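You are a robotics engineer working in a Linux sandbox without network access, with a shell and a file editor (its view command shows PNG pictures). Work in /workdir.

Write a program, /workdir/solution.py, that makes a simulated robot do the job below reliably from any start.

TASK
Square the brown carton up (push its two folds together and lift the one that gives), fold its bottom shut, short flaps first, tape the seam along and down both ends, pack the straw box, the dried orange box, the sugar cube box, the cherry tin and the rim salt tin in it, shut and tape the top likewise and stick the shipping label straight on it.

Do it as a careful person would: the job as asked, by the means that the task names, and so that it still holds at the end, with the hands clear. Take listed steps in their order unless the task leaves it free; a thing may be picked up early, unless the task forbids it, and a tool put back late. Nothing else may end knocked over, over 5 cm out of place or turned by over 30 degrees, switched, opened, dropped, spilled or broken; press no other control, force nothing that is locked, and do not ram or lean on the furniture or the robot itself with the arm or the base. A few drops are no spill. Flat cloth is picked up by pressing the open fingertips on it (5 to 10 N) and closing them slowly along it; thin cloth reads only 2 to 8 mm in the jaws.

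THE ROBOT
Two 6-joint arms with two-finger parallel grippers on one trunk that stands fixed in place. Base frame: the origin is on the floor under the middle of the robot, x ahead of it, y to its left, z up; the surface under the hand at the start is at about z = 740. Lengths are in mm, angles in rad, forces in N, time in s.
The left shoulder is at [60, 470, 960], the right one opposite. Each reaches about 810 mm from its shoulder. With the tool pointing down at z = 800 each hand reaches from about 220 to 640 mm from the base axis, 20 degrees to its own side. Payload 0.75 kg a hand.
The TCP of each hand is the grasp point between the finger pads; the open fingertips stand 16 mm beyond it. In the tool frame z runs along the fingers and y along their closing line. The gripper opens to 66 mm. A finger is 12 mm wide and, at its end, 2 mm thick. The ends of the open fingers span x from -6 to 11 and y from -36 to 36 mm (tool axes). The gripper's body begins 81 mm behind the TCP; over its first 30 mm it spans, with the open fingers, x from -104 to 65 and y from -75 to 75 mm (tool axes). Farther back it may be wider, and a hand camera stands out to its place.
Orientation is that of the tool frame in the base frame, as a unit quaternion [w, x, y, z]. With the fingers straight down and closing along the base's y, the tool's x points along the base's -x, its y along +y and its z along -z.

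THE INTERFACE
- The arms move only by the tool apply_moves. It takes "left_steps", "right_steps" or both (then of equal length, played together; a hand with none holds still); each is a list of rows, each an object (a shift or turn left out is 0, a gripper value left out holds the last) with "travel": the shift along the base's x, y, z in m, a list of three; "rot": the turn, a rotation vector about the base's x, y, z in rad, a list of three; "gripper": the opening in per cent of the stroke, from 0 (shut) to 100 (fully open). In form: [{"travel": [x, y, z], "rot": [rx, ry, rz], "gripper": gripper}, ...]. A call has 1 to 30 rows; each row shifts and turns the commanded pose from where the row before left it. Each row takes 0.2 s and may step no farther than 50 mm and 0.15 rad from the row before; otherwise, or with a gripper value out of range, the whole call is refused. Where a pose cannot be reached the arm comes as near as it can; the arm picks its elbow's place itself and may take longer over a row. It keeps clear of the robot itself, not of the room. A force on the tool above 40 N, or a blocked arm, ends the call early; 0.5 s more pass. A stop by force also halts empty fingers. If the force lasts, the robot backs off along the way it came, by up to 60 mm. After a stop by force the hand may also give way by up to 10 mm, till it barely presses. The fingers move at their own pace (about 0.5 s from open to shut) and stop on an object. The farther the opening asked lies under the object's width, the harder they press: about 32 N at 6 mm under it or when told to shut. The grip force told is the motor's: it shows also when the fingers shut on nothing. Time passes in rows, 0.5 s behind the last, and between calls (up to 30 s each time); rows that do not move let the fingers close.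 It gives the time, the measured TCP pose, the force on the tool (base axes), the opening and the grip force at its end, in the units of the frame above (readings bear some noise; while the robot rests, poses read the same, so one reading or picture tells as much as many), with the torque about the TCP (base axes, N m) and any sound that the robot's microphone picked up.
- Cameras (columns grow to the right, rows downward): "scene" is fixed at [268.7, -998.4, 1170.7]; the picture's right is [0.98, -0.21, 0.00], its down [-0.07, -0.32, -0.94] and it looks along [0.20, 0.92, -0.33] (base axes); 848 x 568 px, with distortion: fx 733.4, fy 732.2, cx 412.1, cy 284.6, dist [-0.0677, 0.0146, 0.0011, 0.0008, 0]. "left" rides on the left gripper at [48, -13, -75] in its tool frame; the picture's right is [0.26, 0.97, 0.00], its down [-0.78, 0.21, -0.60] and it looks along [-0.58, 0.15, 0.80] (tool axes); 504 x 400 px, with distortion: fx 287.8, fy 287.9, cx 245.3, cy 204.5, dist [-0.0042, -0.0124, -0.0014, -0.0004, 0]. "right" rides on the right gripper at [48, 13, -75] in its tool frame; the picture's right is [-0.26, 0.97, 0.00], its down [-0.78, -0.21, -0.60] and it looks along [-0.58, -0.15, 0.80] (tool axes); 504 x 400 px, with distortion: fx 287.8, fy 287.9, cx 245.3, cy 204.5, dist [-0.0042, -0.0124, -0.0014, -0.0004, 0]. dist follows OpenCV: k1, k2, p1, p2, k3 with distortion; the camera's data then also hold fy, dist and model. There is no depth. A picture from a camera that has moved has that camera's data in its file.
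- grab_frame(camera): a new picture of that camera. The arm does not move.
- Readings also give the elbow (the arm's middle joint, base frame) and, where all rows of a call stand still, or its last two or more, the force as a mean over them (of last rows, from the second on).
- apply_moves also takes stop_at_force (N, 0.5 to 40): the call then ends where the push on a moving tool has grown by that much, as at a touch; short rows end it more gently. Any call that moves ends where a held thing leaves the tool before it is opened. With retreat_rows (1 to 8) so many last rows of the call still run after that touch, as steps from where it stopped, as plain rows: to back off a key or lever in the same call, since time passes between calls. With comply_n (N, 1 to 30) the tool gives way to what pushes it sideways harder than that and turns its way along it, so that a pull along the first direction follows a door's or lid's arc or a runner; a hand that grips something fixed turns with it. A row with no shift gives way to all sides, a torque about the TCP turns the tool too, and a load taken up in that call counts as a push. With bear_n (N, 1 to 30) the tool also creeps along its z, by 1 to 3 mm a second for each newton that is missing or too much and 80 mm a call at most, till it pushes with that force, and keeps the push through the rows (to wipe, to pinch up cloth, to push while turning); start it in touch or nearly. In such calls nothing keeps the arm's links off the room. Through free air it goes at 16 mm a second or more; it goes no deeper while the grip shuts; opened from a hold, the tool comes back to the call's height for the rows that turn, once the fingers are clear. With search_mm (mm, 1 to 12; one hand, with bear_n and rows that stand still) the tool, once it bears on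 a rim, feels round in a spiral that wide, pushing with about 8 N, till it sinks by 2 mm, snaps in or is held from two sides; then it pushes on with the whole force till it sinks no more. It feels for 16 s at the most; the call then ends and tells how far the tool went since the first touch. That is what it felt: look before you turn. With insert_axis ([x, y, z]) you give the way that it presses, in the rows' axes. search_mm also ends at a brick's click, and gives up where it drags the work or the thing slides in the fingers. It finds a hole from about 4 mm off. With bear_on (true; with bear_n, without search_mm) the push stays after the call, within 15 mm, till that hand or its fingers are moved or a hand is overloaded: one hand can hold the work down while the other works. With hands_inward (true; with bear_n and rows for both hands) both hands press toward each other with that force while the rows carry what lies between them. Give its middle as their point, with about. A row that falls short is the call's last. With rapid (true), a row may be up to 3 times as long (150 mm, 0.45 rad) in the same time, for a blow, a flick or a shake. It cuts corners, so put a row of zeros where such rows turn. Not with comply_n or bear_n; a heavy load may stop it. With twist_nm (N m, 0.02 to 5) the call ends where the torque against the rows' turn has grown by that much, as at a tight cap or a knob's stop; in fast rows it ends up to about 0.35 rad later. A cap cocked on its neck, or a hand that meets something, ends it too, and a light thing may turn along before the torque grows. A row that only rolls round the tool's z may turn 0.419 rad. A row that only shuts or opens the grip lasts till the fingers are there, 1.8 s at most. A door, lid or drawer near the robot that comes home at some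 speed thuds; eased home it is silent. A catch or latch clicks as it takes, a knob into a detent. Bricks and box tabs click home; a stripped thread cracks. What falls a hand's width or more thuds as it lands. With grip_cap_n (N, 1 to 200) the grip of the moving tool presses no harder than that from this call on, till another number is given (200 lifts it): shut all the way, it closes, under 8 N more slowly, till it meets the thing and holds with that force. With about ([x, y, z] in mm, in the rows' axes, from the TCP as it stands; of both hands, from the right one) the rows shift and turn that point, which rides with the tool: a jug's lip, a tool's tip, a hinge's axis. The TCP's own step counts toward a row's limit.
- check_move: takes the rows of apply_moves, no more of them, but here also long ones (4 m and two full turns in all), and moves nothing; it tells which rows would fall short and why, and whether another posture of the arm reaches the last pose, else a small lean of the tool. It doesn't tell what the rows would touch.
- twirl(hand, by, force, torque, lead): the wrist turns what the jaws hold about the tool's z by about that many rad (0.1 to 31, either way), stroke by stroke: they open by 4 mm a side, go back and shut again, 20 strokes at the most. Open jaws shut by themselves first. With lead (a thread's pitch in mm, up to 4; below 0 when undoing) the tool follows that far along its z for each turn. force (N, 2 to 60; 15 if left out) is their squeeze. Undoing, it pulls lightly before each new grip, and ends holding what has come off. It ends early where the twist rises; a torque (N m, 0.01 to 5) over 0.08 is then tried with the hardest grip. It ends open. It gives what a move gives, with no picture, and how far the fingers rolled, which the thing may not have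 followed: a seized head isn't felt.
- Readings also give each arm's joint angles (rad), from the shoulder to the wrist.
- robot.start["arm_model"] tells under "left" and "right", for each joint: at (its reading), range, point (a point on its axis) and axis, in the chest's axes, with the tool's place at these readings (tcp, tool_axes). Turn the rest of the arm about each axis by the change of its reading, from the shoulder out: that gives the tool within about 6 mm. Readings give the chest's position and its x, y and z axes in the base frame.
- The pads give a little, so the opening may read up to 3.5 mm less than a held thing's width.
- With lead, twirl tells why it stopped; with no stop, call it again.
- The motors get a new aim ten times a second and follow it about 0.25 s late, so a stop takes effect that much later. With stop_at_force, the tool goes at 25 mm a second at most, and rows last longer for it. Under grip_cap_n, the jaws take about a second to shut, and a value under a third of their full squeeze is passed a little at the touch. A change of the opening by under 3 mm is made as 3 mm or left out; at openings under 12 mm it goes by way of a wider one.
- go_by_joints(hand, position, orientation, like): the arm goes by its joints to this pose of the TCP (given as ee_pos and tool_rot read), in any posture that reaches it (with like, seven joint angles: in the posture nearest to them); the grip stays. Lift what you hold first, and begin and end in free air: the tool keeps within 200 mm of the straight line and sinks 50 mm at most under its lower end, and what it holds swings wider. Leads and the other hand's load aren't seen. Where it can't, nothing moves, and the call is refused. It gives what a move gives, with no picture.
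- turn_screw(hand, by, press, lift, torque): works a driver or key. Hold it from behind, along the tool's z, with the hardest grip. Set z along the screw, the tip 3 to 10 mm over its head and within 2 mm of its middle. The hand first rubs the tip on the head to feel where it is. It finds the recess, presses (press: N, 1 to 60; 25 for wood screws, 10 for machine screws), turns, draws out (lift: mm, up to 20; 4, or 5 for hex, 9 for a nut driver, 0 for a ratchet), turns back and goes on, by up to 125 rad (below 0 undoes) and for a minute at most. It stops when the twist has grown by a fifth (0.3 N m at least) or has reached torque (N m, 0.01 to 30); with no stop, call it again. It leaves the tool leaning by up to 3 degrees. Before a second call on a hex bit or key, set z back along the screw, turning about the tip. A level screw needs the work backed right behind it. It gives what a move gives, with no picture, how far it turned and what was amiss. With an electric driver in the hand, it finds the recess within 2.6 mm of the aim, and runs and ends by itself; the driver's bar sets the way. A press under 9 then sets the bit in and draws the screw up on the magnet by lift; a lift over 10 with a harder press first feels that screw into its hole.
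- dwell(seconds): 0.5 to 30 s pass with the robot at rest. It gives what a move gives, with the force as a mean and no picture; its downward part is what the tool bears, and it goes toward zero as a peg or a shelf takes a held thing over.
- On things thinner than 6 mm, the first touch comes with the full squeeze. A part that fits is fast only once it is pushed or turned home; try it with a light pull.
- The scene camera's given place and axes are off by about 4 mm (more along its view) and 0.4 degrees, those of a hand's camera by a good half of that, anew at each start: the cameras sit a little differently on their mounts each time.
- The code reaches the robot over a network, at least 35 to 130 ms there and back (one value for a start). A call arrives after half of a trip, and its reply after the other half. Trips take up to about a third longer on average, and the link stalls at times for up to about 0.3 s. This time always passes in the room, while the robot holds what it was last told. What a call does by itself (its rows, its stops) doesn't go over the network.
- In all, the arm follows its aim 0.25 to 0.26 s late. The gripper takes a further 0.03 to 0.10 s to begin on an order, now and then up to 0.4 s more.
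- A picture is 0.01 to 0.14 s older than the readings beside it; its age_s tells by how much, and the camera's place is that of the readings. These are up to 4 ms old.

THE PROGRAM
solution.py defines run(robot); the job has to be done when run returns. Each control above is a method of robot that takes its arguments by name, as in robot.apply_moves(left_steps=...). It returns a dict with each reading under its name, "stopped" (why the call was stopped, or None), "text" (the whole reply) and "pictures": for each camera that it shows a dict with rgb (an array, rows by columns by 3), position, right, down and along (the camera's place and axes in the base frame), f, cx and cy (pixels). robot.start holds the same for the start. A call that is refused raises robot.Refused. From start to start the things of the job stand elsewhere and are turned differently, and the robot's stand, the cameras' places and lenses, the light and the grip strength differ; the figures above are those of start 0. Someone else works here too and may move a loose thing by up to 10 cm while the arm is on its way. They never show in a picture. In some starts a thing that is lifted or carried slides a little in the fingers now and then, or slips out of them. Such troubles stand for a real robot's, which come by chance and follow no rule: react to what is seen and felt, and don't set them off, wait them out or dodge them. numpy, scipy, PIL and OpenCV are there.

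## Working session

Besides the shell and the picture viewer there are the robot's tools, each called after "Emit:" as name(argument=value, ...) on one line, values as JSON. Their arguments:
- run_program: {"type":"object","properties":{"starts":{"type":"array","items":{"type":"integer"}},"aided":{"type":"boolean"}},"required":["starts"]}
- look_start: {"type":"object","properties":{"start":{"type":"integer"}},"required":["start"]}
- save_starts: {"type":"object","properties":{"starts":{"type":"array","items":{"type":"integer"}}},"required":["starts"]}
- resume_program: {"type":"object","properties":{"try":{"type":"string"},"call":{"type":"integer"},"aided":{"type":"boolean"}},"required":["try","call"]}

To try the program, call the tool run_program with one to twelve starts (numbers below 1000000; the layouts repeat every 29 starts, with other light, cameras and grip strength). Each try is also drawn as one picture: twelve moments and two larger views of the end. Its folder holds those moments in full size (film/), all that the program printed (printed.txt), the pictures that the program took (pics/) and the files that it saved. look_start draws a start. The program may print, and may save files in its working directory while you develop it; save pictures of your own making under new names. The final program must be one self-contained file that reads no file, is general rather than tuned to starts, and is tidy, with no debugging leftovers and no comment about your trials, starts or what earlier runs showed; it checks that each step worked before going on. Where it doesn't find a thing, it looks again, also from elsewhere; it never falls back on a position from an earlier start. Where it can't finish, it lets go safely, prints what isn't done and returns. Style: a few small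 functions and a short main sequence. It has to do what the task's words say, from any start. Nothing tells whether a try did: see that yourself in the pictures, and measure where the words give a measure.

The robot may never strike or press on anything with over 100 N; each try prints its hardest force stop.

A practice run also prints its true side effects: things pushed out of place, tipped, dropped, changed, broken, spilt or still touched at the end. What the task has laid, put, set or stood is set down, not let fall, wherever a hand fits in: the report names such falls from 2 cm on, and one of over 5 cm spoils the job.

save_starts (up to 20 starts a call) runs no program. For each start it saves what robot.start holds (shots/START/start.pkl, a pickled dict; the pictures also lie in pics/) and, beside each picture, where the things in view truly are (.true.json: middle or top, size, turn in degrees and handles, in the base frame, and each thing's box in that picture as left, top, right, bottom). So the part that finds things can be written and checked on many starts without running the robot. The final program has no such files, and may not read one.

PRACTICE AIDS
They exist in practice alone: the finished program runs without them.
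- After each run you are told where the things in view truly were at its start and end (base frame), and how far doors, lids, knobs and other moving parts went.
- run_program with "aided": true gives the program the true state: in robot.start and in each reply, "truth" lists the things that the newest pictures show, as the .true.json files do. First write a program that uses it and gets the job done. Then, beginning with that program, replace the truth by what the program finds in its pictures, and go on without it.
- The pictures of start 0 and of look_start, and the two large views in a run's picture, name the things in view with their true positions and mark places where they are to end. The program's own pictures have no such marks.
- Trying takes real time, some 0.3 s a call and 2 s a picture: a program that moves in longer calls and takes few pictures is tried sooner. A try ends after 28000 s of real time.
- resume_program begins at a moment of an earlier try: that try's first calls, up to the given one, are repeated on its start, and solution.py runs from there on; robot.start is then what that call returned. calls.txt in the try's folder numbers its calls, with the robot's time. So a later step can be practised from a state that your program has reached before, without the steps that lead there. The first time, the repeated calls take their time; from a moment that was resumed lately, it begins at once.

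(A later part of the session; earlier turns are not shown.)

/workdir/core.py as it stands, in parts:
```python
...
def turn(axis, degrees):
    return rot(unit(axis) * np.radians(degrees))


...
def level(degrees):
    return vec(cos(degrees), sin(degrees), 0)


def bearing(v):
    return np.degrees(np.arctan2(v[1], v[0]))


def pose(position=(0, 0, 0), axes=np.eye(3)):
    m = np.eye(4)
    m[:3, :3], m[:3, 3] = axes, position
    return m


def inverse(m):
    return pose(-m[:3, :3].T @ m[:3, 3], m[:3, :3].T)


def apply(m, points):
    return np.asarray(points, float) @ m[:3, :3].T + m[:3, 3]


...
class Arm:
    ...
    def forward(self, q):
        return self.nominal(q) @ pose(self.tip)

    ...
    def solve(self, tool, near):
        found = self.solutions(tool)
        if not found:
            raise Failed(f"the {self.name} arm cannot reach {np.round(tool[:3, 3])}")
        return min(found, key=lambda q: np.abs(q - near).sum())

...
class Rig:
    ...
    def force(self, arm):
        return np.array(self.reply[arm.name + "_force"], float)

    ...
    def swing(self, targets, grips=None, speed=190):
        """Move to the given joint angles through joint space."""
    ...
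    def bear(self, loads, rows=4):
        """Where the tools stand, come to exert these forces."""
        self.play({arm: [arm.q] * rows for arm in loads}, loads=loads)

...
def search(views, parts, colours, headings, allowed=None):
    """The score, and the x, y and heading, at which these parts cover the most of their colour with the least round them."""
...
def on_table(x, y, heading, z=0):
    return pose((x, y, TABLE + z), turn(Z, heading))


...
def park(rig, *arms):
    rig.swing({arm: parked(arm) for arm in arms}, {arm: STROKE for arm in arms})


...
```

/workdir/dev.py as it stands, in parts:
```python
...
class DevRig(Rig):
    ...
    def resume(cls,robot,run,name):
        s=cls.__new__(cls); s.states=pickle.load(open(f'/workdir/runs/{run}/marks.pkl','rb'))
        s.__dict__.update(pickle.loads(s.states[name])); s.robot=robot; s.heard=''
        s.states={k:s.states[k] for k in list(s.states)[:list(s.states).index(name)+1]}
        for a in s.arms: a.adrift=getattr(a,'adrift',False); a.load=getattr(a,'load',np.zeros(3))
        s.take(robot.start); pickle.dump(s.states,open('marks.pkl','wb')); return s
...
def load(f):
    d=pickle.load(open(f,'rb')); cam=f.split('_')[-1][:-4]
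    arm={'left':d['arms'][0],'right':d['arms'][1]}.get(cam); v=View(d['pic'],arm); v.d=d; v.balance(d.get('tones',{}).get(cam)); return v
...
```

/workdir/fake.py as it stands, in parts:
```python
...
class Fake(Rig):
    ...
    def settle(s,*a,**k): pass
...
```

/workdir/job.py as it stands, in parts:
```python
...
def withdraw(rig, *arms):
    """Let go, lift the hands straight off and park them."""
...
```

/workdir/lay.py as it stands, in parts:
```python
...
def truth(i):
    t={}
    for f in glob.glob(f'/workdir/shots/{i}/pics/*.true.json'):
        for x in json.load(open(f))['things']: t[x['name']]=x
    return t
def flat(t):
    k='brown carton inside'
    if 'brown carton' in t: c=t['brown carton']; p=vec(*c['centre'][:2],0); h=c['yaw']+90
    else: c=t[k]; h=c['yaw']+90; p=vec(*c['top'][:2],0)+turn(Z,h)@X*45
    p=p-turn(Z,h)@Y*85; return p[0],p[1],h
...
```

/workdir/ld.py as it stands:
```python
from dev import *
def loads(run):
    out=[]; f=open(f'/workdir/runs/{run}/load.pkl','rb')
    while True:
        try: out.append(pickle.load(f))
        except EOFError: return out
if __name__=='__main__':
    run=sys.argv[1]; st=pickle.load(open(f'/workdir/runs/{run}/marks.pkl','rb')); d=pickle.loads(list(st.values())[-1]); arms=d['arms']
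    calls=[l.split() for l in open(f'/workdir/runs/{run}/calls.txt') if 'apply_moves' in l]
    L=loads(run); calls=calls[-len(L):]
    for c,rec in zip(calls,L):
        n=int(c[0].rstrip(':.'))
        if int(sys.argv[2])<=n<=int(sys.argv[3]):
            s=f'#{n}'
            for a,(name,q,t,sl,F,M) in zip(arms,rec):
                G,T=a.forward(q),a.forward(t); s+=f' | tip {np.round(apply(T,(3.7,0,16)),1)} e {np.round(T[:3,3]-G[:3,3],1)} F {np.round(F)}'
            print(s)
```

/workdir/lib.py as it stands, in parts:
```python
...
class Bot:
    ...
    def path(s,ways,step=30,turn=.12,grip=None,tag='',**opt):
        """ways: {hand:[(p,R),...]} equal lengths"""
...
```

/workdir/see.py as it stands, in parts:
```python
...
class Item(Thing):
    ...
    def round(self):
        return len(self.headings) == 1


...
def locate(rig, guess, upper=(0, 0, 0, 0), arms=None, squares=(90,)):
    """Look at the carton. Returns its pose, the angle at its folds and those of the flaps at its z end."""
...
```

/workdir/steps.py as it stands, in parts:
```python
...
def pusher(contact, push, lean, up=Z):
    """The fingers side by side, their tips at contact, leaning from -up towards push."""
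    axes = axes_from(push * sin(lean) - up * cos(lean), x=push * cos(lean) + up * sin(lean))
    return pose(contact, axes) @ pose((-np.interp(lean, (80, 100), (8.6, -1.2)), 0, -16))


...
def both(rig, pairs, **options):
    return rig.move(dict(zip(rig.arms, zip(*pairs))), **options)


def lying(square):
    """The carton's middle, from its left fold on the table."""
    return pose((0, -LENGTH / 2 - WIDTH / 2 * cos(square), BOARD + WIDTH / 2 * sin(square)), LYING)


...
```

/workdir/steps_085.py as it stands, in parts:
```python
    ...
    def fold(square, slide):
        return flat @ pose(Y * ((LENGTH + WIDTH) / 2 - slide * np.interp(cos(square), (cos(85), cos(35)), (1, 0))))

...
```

```bash
cd /workdir
cat > ld2.py <<'EOF'
from ld import *
import re
from job import *
def tips(run):
    st=pickle.load(open(f'/workdir/runs/{run}/marks.pkl','rb')); d=pickle.loads(list(st.values())[-1]); arms=d['arms']
    calls=[l.split() for l in open(f'/workdir/runs/{run}/calls.txt') if 'apply_moves' in l]
    L=loads(run); calls=calls[-len(L):]; R={int(c[0]):r for c,r in zip(calls,L)}
    last=None
    for l in open(f'/workdir/runs/{run}/printed.txt'):
        m=re.match(r'#(\d+) located \[(.*?)\] (\S+) sq (\S+)',l)
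        if m: c=np.array(m[2].split(),float); F=on_table(c[0],c[1],float(m[3])+0); print('located',m[2],m[3])
        m=re.match(r'#(\d+) (touch|pressed|10|25) (.*)',l) or re.match(r'  #(\d+) (>>) (.*)',l)
        if m and int(m[1]) in R:
            s=f'  {m[1]} {m[2][:5]:5}'
            for a,(name,q,t,sl,Fo,M) in zip(arms,R[int(m[1])]):
                T=a.forward(t); G=a.forward(q); pt=(8.6,0,16) if a.side>0 else (-1.2,33,16)
                p=apply(inverse(F)@T,pt)-(0,205*a.side,0); e=(T[:3,3]-G[:3,3])@F[:3,:3]
                s+=f' | {np.round(p,1)} F {np.round(Fo@F[:3,:3]).astype(int)}'
            w=re.search(r'lw=\S+',m[3]); print(s,w[0] if w else '')
for r in sys.argv[1:]: print(r); tips(r)
EOF
python3 ld2.py 087_start6 087_start19 087_start12 087_start9 087_start11 | sed 's/  */ /g'
```

```text
087_start6
located 425.8 -134.7 746.6 13.4
 85 touch | [2. 0.9 8.2] F [-4 14 10] | [ 2. -6. 4.] F [-8 -4 10] 
 86 press | [-1.3 -4.5 8.4] F [-6 29 7] | [ 3.8 -4.9 3.9] F [-10 -21 7] lw=2.0
 87 10 | [-1.3 -4.3 8.4] F [-5 30 7] | [ 1.5 -3.4 24.9] F [ -1 -22 -5] lw=9.2
 88 25 | [-1.5 -4. 7.4] F [-4 27 6] | [ 4.9 11.5 74.2] F [ -3 -20 2] lw=26.7
located 414.9 -84.8 828.4 10.6
located 414. -29.3 877. 3.7
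087_start19
located 378. -97.5 746.6 0.0
 104 touch | [-0. -0. 5.3] F [-7 8 5] | [-0.6 -6.2 2.3] F [-14 -11 15] 
 105 press | [ 1.2 -2. 6.1] F [-9 30 10] | [ 1.4 -6.1 1.9] F [-10 -29 10] lw=2.0
 106 10 | [ 2.2 -1.3 6.3] F [-9 30 9] | [ 2.7 -3.3 27.1] F [ -4 -26 -5] lw=10.3
 107 25 | [ 1.8 -0.9 5.3] F [-7 29 9] | [ 7. 11.5 73.9] F [ -6 -27 3] lw=26.9
located 384.8 -75.8 828.4 -3.2
located 413. -28.5 877. 3.6
087_start12
located 462.9 -132.2 746.6 -14.4
 134 touch | [ 2.3 -1.5 9.2] F [-17 6 4] | [-0.5 -9.4 2. ] F [-15 -17 16] 
 135 press | [ 2.3 -2.5 7.9] F [-3 20 10] | [ 2. -5.4 2.5] F [ -9 -30 6] lw=2.0
 136 10 | [ 2.8 -1.8 8.3] F [-2 22 10] | [ 3.4 -3.4 23.3] F [ -2 -26 -8] lw=2.0
 137 25 | [ 2.9 -0.5 8.2] F [-4 23 11] | [ 7.1 3.2 68.2] F [ -2 -31 -3] lw=2.0
located 457.3 -142. 746.4 -14.6
 158 touch | [ 1. -1. 9.1] F [-17 8 4] | [-0.5 -7.8 2.2] F [-16 -16 17] 
 159 press | [ 0.9 -4.2 8.6] F [ 0 22 12] | [ 1.8 -5.8 2.2] F [-10 -32 4] lw=2.0
 160 10 | [ 1.6 -2.8 8.4] F [ 6 19 12] | [ 3.7 -3.8 22.8] F [ -1 -29 -8] lw=2.0
 161 25 | [ 2.5 -0.5 8.1] F [ 6 21 13] | [ 8.5 3.2 67.5] F [ -1 -33 -4] lw=2.0
located 459.2 -138.9 746.8 -13.3
 180 touch | [-0.3 -0.3 8.2] F [-16 7 2] | [-1.4 -9.9 2.3] F [-10 -10 6] 
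 181 press | [ 1.6 -3.6 9.9] F [-8 26 13] | [ 2.8 -2.8 3.2] F [ -8 -31 3] lw=2.0
 182 10 | [ 2.1 -2.9 10. ] F [-12 28 12] | [ 3.2 -0.7 26.3] F [ -2 -28 -7] lw=2.0
 183 25 | [ 2.9 -1.6 10.2] F [-7 27 13] | [ 7.4 6.4 71. ] F [ -1 -32 -2] lw=2.1
located 462.4 -135.7 746.6 -13.7
 204 touch | [-0.1 1.3 7.6] F [-12 5 4] | [ 1.8 -6.1 2.5] F [ -9 -12 12] lw=2.0
 205 press | [2.2 0.9 6.7] F [ 1 25 11] | [ 4.2 -4. 3.1] F [ -7 -33 4] lw=2.0
 206 10 | [3. 2.5 6.7] F [-1 26 12] | [ 6.1 -0.7 27.8] F [ -1 -29 -6] lw=2.0
 207 25 | [4.2 4.6 6.7] F [-1 27 12] | [ 8.1 7.3 72.8] F [ -2 -33 -4] lw=2.0
located 461.5 -136.1 746.6 -13.5
 228 touch | [ 0.7 -0.2 5.1] F [-16 7 3] | [ 0.6 -8.4 2.6] F [-11 -14 16] lw=2.0
 229 press | [5.9 4.2 5.1] F [ 2 27 12] | [ 5.3 -0.6 3.9] F [ -5 -32 5] lw=2.1
 230 10 | [5.8 5.9 4.5] F [-7 29 11] | [ 6.6 3.2 27.8] F [ -2 -30 -5] lw=10.7
 231 25 | [6. 5.7 5.1] F [-6 29 10] | [ 8.1 23.4 82. ] F [ -5 -25 4] lw=30.3
087_start9
located 521.7 98.1 747.5 -0.0
 107 touch | [4.1 0.6 7.3] F [-11 2 4] | [ 2.3 -5.9 4.2] F [-14 -14 8] 
 108 press | [ 4.9 -0.8 7.3] F [-1 20 9] | [ 3.4 -3.8 4.5] F [-14 -33 3] lw=2.0
 109 10 | [ 4.9 -0.8 7.3] F [ 0 21 10] | [ 2.9 -2.4 25.2] F [ 0 -22 -5] lw=2.0
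 110 25 | [ 4.6 -0.2 7.2] F [ 0 21 10] | [10.2 5.2 77.5] F [ 2 -23 -1] lw=2.0
located 525.1 13.4 747.7 3.1
 131 touch | [-2. -0.1 5.6] F [-9 5 3] | [ 1.5 8.9 18.4] F [-22 11 20] lw=2.0
 132 press | [-1.9 -6.6 6.7] F [-6 20 8] | [ 3.1 11.7 17.6] F [-10 -1 14] lw=2.0
 133 10 | [-3. -9.6 6.5] F [-6 20 8] | [-1. 10.3 25.2] F [-2 1 -7] lw=2.0
 134 25 | [-3. -9.6 6.5] F [-5 20 9] | [-0.6 26.2 70.2] F [-3 -2 -6] lw=2.0
located 509.3 3.5 747.5 8.0
 155 touch | [-0.5 0.6 6. ] F [-7 5 4] | [ 4.2 6.1 16. ] F [-19 14 15] lw=2.0
 156 press | [ -5.7 -11.4 6.9] F [-11 21 6] | [ 6.8 7.9 15.2] F [-13 -2 9] lw=2.0
 157 10 | [ -6.4 -12.1 5.5] F [-9 18 5] | [ 4.9 6.4 31.1] F [ 1 1 -6] lw=2.0
 158 25 | [ -6.6 -11.9 5.4] F [-9 19 5] | [ 1.9 24.6 72.1] F [-3 -1 -5] 
located 466.2 -167.5 746.7 7.8
 179 touch | [1.1 1.3 5.9] F [-8 10 3] | [ 7.6 -7.5 14.9] F [-16 9 28] lw=2.0
 180 press | [ -4.1 -10.5 11.4] F [-3 19 7] | [ 2.9 -5.6 4. ] F [ -4 -14 20] lw=2.0
 181 10 | [-19.5 -23.9 13.9] F [-6 7 3] | [-4.3 15.2 19.9] F [ 7 0 -6] lw=2.0
 182 25 | [-19.1 -24.5 14.6] F [-4 7 3] | [-3.2 32.1 64.6] F [-2 -1 -7] 
located 468.4 -172.8 746.7 4.4
 203 touch | [1.9 1.1 6.1] F [-9 10 3] | [ 8. -10.5 13.8] F [-12 8 23] lw=2.0
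 204 press | [ -3.9 -12.1 11.4] F [ 0 20 9] | [ 4.1 -8.2 5. ] F [ -4 -17 12] lw=2.0
 205 10 | [ -4.4 -13.1 11.8] F [-1 19 7] | [ 0.5 -6.9 22.5] F [ 3 -16 -6] lw=2.0
 206 25 | [ -4.4 -13.1 11.8] F [-1 22 10] | [ 0.5 -2.5 66.1] F [ -2 -24 -4] lw=2.0
 209 >> | [11.3 -6.2 12.4] F [ 3 -3 0] | [ 12.3 22. 135.4] F [5 0 4] 
087_start11
located 393.5 -59.6 746.1 27.7
 79 touch | [-0.2 3.1 7.4] F [-1 17 14] | [ 0.8 -3.8 2.3] F [ 4 -1 4] lw=2.0
 80 >> | [-2.1 -1.3 7.9] F [-1 3 2] | [ 1.4 -8.2 2.8] F [-1 0 0] 
located 397.3 -60. 746.1 26.5
 97 touch | [0.2 1.2 7.4] F [-1 17 14] | [-0.9 -9.7 2.4] F [-2 -6 15] 
 98 press | [-0.5 -5.9 10. ] F [-2 34 12] | [ 0.2 -9.3 2.9] F [ -7 -24 8] lw=2.0
 99 10 | [-0.3 -6.6 10. ] F [-2 29 11] | [-1.9 -9.3 23. ] F [ 0 -26 -6] lw=2.0
 100 25 | [ 0.4 -8.7 11.1] F [-1 26 12] | [ 3.2 -3.6 70.6] F [ -2 -25 -4] lw=2.0
 102 >> | [ -0.1 -11.4 11.2] F [ 2 -5 -2] | [ 3.2 2.5 106.9] F [-10 0 0] 
located 404. -68.8 746.2 26.0
 119 touch | [-0.8 0.9 7.9] F [-1 14 9] | [ 0.2 -2.5 2.8] F [ 1 -3 9] lw=2.0
 120 >> | [-1.6 -2.4 7.6] F [ 2 -3 0] | [-0.1 -5.9 2.6] F [-1 -1 1] 
located 410.1 -68.2 746.4 23.7
 135 touch | [0.7 1.7 7.2] F [-3 15 13] | [ 1.2 -8.4 2.1] F [-1 -5 12] 
 136 press | [-0.4 -3.8 7.4] F [-3 36 11] | [ 1.6 -8.7 2.9] F [ -6 -27 8] lw=2.0
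 137 >> | [ 1.6 -4.3 7.6] F [3 2 4] | [ 2.6 -9.6 5.3] F [2 0 1] 
located 416.4 -70.6 746.1 22.3
 152 touch | [0.8 1.6 7. ] F [-4 16 11] | [ 4. -4. 3.1] F [-7 -1 5] lw=2.0
 153 >> | [ 1.4 -2.3 7.9] F [0 3 3] | [ 3.6 -7.6 1.8] F [-3 -1 -1] 
```

```bash
cd /workdir
grep -n mark runs/087_start12/printed.txt runs/087_start11/printed.txt; cat > solution.py <<'EOF'
import sys; sys.path.insert(0,'/workdir')
from gun import *
from job import *
def lw(g): 
    t=g.truth; return max(t[k]['now'] for k in ('brown carton left wall','brown carton right wall') if k in g.seen) if any(k in g.seen for k in ('brown carton left wall','brown carton right wall')) else 180-t['brown carton back wall']['now']
def trial(g,fold,lean,mode,ang,z,share=.8,down=6):
    L,R=g.arms; n=fold[:3,1]
    def left(y,h): 
        c=apply(fold,(0,y,h+9.8*sin(lean))); return pusher(c,level(min(bearing(-n),bearing(c-L.shoulder)-30)),lean)
    def right(y,h):
        if mode=='side': return fold@pose((0,-410-y,h),turn(Z,-90)@turn(X,20)@turn(Y,ang)@turn(X,180))@pose((1.2,-33,-16))
        return fold@pose((0,-410-y,h),turn(X,ang)@turn(X,180))@pose((-3.7,-33,-16))
    g.swing({L:L.solve(left(8,50),L.q),R:R.solve(right(8,50),R.q)},{L:0,R:66})
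    both(g,[(left(4,9),right(8,z+8))],speed=60); g.settle(L,R)
    both(g,[(left(2,0),right(7,z))],speed=30); g.settle(R,within=.8)
    g.bear({L:-Z*down},3); z0=apply(inverse(fold)@L.tool,(-1.2,0,16))[2]
    both(g,[(left(2,0),right(-2,z))],speed=30)
    zr=apply(inverse(fold)@R.tool,(0,33,16))[2]
    out=f'#{g.n} lean {lean} {mode} {ang} z{z} | z0 {z0:.1f} zr {zr:.1f} |'
    def sq(f): return {L:-n*f*share-Z*down,R:n*f}
    g.bear(sq(10),3); g.go(R,right(-2,z+14),speed=30)
    for f in (10,13,16,19,22,25,28):
        if f>10: g.bear(sq(f),2)
        if lw(g)>3: break
    p=apply(inverse(fold)@L.tool,(-1.2,0,16))
    print(out,'force',f,'lw',lw(g),'Lpos',np.round(p[1:],1),'FL',np.round(g.force(L)@fold[:3,:3]),'FR',np.round(g.force(R)@fold[:3,:3]))
    g.go(R,right(-2,z),speed=30); g.bear({L:0*Z,R:0*Z},3)
    both(g,[(left(8,10),right(8,z+8)),(left(8,50),right(8,50))],speed=60)
def true_fold(g,off):
    c=g.truth['brown carton']; return on_table(*(np.array(c['centre'][:2])+off),c['yaw']+90)@pose(Y*120)
def run(robot):
    g=DevRig.resume(robot,'087_start12','cleared'); b=g.mem['bench']
    c,sq,_=locate(g,b.flat@pose(Y*205)@lying(2),squares=(2,)); fold=c@inverse(lying(2)); fold[2,3]=740
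    off=fold[:2,3]-true_fold(g,0)[:2,3]; park(g,*g.arms)
    for cfg in [(22,'side',5,1),(22,'side',10,1),(22,'side',15,1),(22,'side',22,9),(22,'inner',12,9.5),(22,'inner',12,8),(22,'inner',12,11),(18,'side',5,1),(27,'side',5,1),(18,'inner',12,9.5)]:
        try: trial(g,true_fold(g,off),*cfg)
        except Failed as e: print(cfg,str(e)[:60]); withdraw(g,*g.arms)
EOF
```

```text
runs/087_start12/printed.txt:5:== mark bench at call 99
runs/087_start12/printed.txt:12:== mark cleared at call 124
runs/087_start11/printed.txt:3:== mark bench at call 51
runs/087_start11/printed.txt:10:== mark cleared at call 72
```

```bash
cd /workdir && cat solution.py && wc -l core.py see.py steps.py job.py dev.py gun.py
```

```text
import sys; sys.path.insert(0,'/workdir')
from gun import *
from job import *
def lw(g): 
    t=g.truth; return max(t[k]['now'] for k in ('brown carton left wall','brown carton right wall') if k in g.seen) if any(k in g.seen for k in ('brown carton left wall','brown carton right wall')) else 180-t['brown carton back wall']['now']
def trial(g,fold,lean,mode,ang,z,share=.8,down=6):
    L,R=g.arms; n=fold[:3,1]
    def left(y,h): 
        c=apply(fold,(0,y,h+9.8*sin(lean))); return pusher(c,level(min(bearing(-n),bearing(c-L.shoulder)-30)),lean)
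    def right(y,h):
        if mode=='side': return fold@pose((0,-410-y,h),turn(Z,-90)@turn(X,20)@turn(Y,ang)@turn(X,180))@pose((1.2,-33,-16))
        return fold@pose((0,-410-y,h),turn(X,ang)@turn(X,180))@pose((-3.7,-33,-16))
    g.swing({L:L.solve(left(8,50),L.q),R:R.solve(right(8,50),R.q)},{L:0,R:66})
    both(g,[(left(4,9),right(8,z+8))],speed=60); g.settle(L,R)
    both(g,[(left(2,0),right(7,z))],speed=30); g.settle(R,within=.8)
    g.bear({L:-Z*down},3); z0=apply(inverse(fold)@L.tool,(-1.2,0,16))[2]
    both(g,[(left(2,0),right(-2,z))],speed=30)
    zr=apply(inverse(fold)@R.tool,(0,33,16))[2]
    out=f'#{g.n} lean {lean} {mode} {ang} z{z} | z0 {z0:.1f} zr {zr:.1f} |'
    def sq(f): return {L:-n*f*share-Z*down,R:n*f}
    g.bear(sq(10),3); g.go(R,right(-2,z+14),speed=30)
    for f in (10,13,16,19,22,25,28):
        if f>10: g.bear(sq(f),2)
        if lw(g)>3: break
    p=apply(inverse(fold)@L.tool,(-1.2,0,16))
    print(out,'force',f,'lw',lw(g),'Lpos',np.round(p[1:],1),'FL',np.round(g.force(L)@fold[:3,:3]),'FR',np.round(g.force(R)@fold[:3,:3]))
    g.go(R,right(-2,z),speed=30); g.bear({L:0*Z,R:0*Z},3)
    both(g,[(left(8,10),right(8,z+8)),(left(8,50),right(8,50))],speed=60)
def true_fold(g,off):
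    c=g.truth['brown carton']; return on_table(*(np.array(c['centre'][:2])+off),c['yaw']+90)@pose(Y*120)
def run(robot):
    g=DevRig.resume(robot,'087_start12','cleared'); b=g.mem['bench']
    c,sq,_=locate(g,b.flat@pose(Y*205)@lying(2),squares=(2,)); fold=c@inverse(lying(2)); fold[2,3]=740
    off=fold[:2,3]-true_fold(g,0)[:2,3]; park(g,*g.arms)
    for cfg in [(22,'side',5,1),(22,'side',10,1),(22,'side',15,1),(22,'side',22,9),(22,'inner',12,9.5),(22,'inner',12,8),(22,'inner',12,11),(18,'side',5,1),(27,'side',5,1),(18,'inner',12,9.5)]:
        try: trial(g,true_fold(g,off),*cfg)
        except Failed as e: print(cfg,str(e)[:60]); withdraw(g,*g.arms)
  679 core.py
  237 see.py
  461 steps.py
  257 job.py
   95 dev.py
   39 gun.py
 1768 total
```

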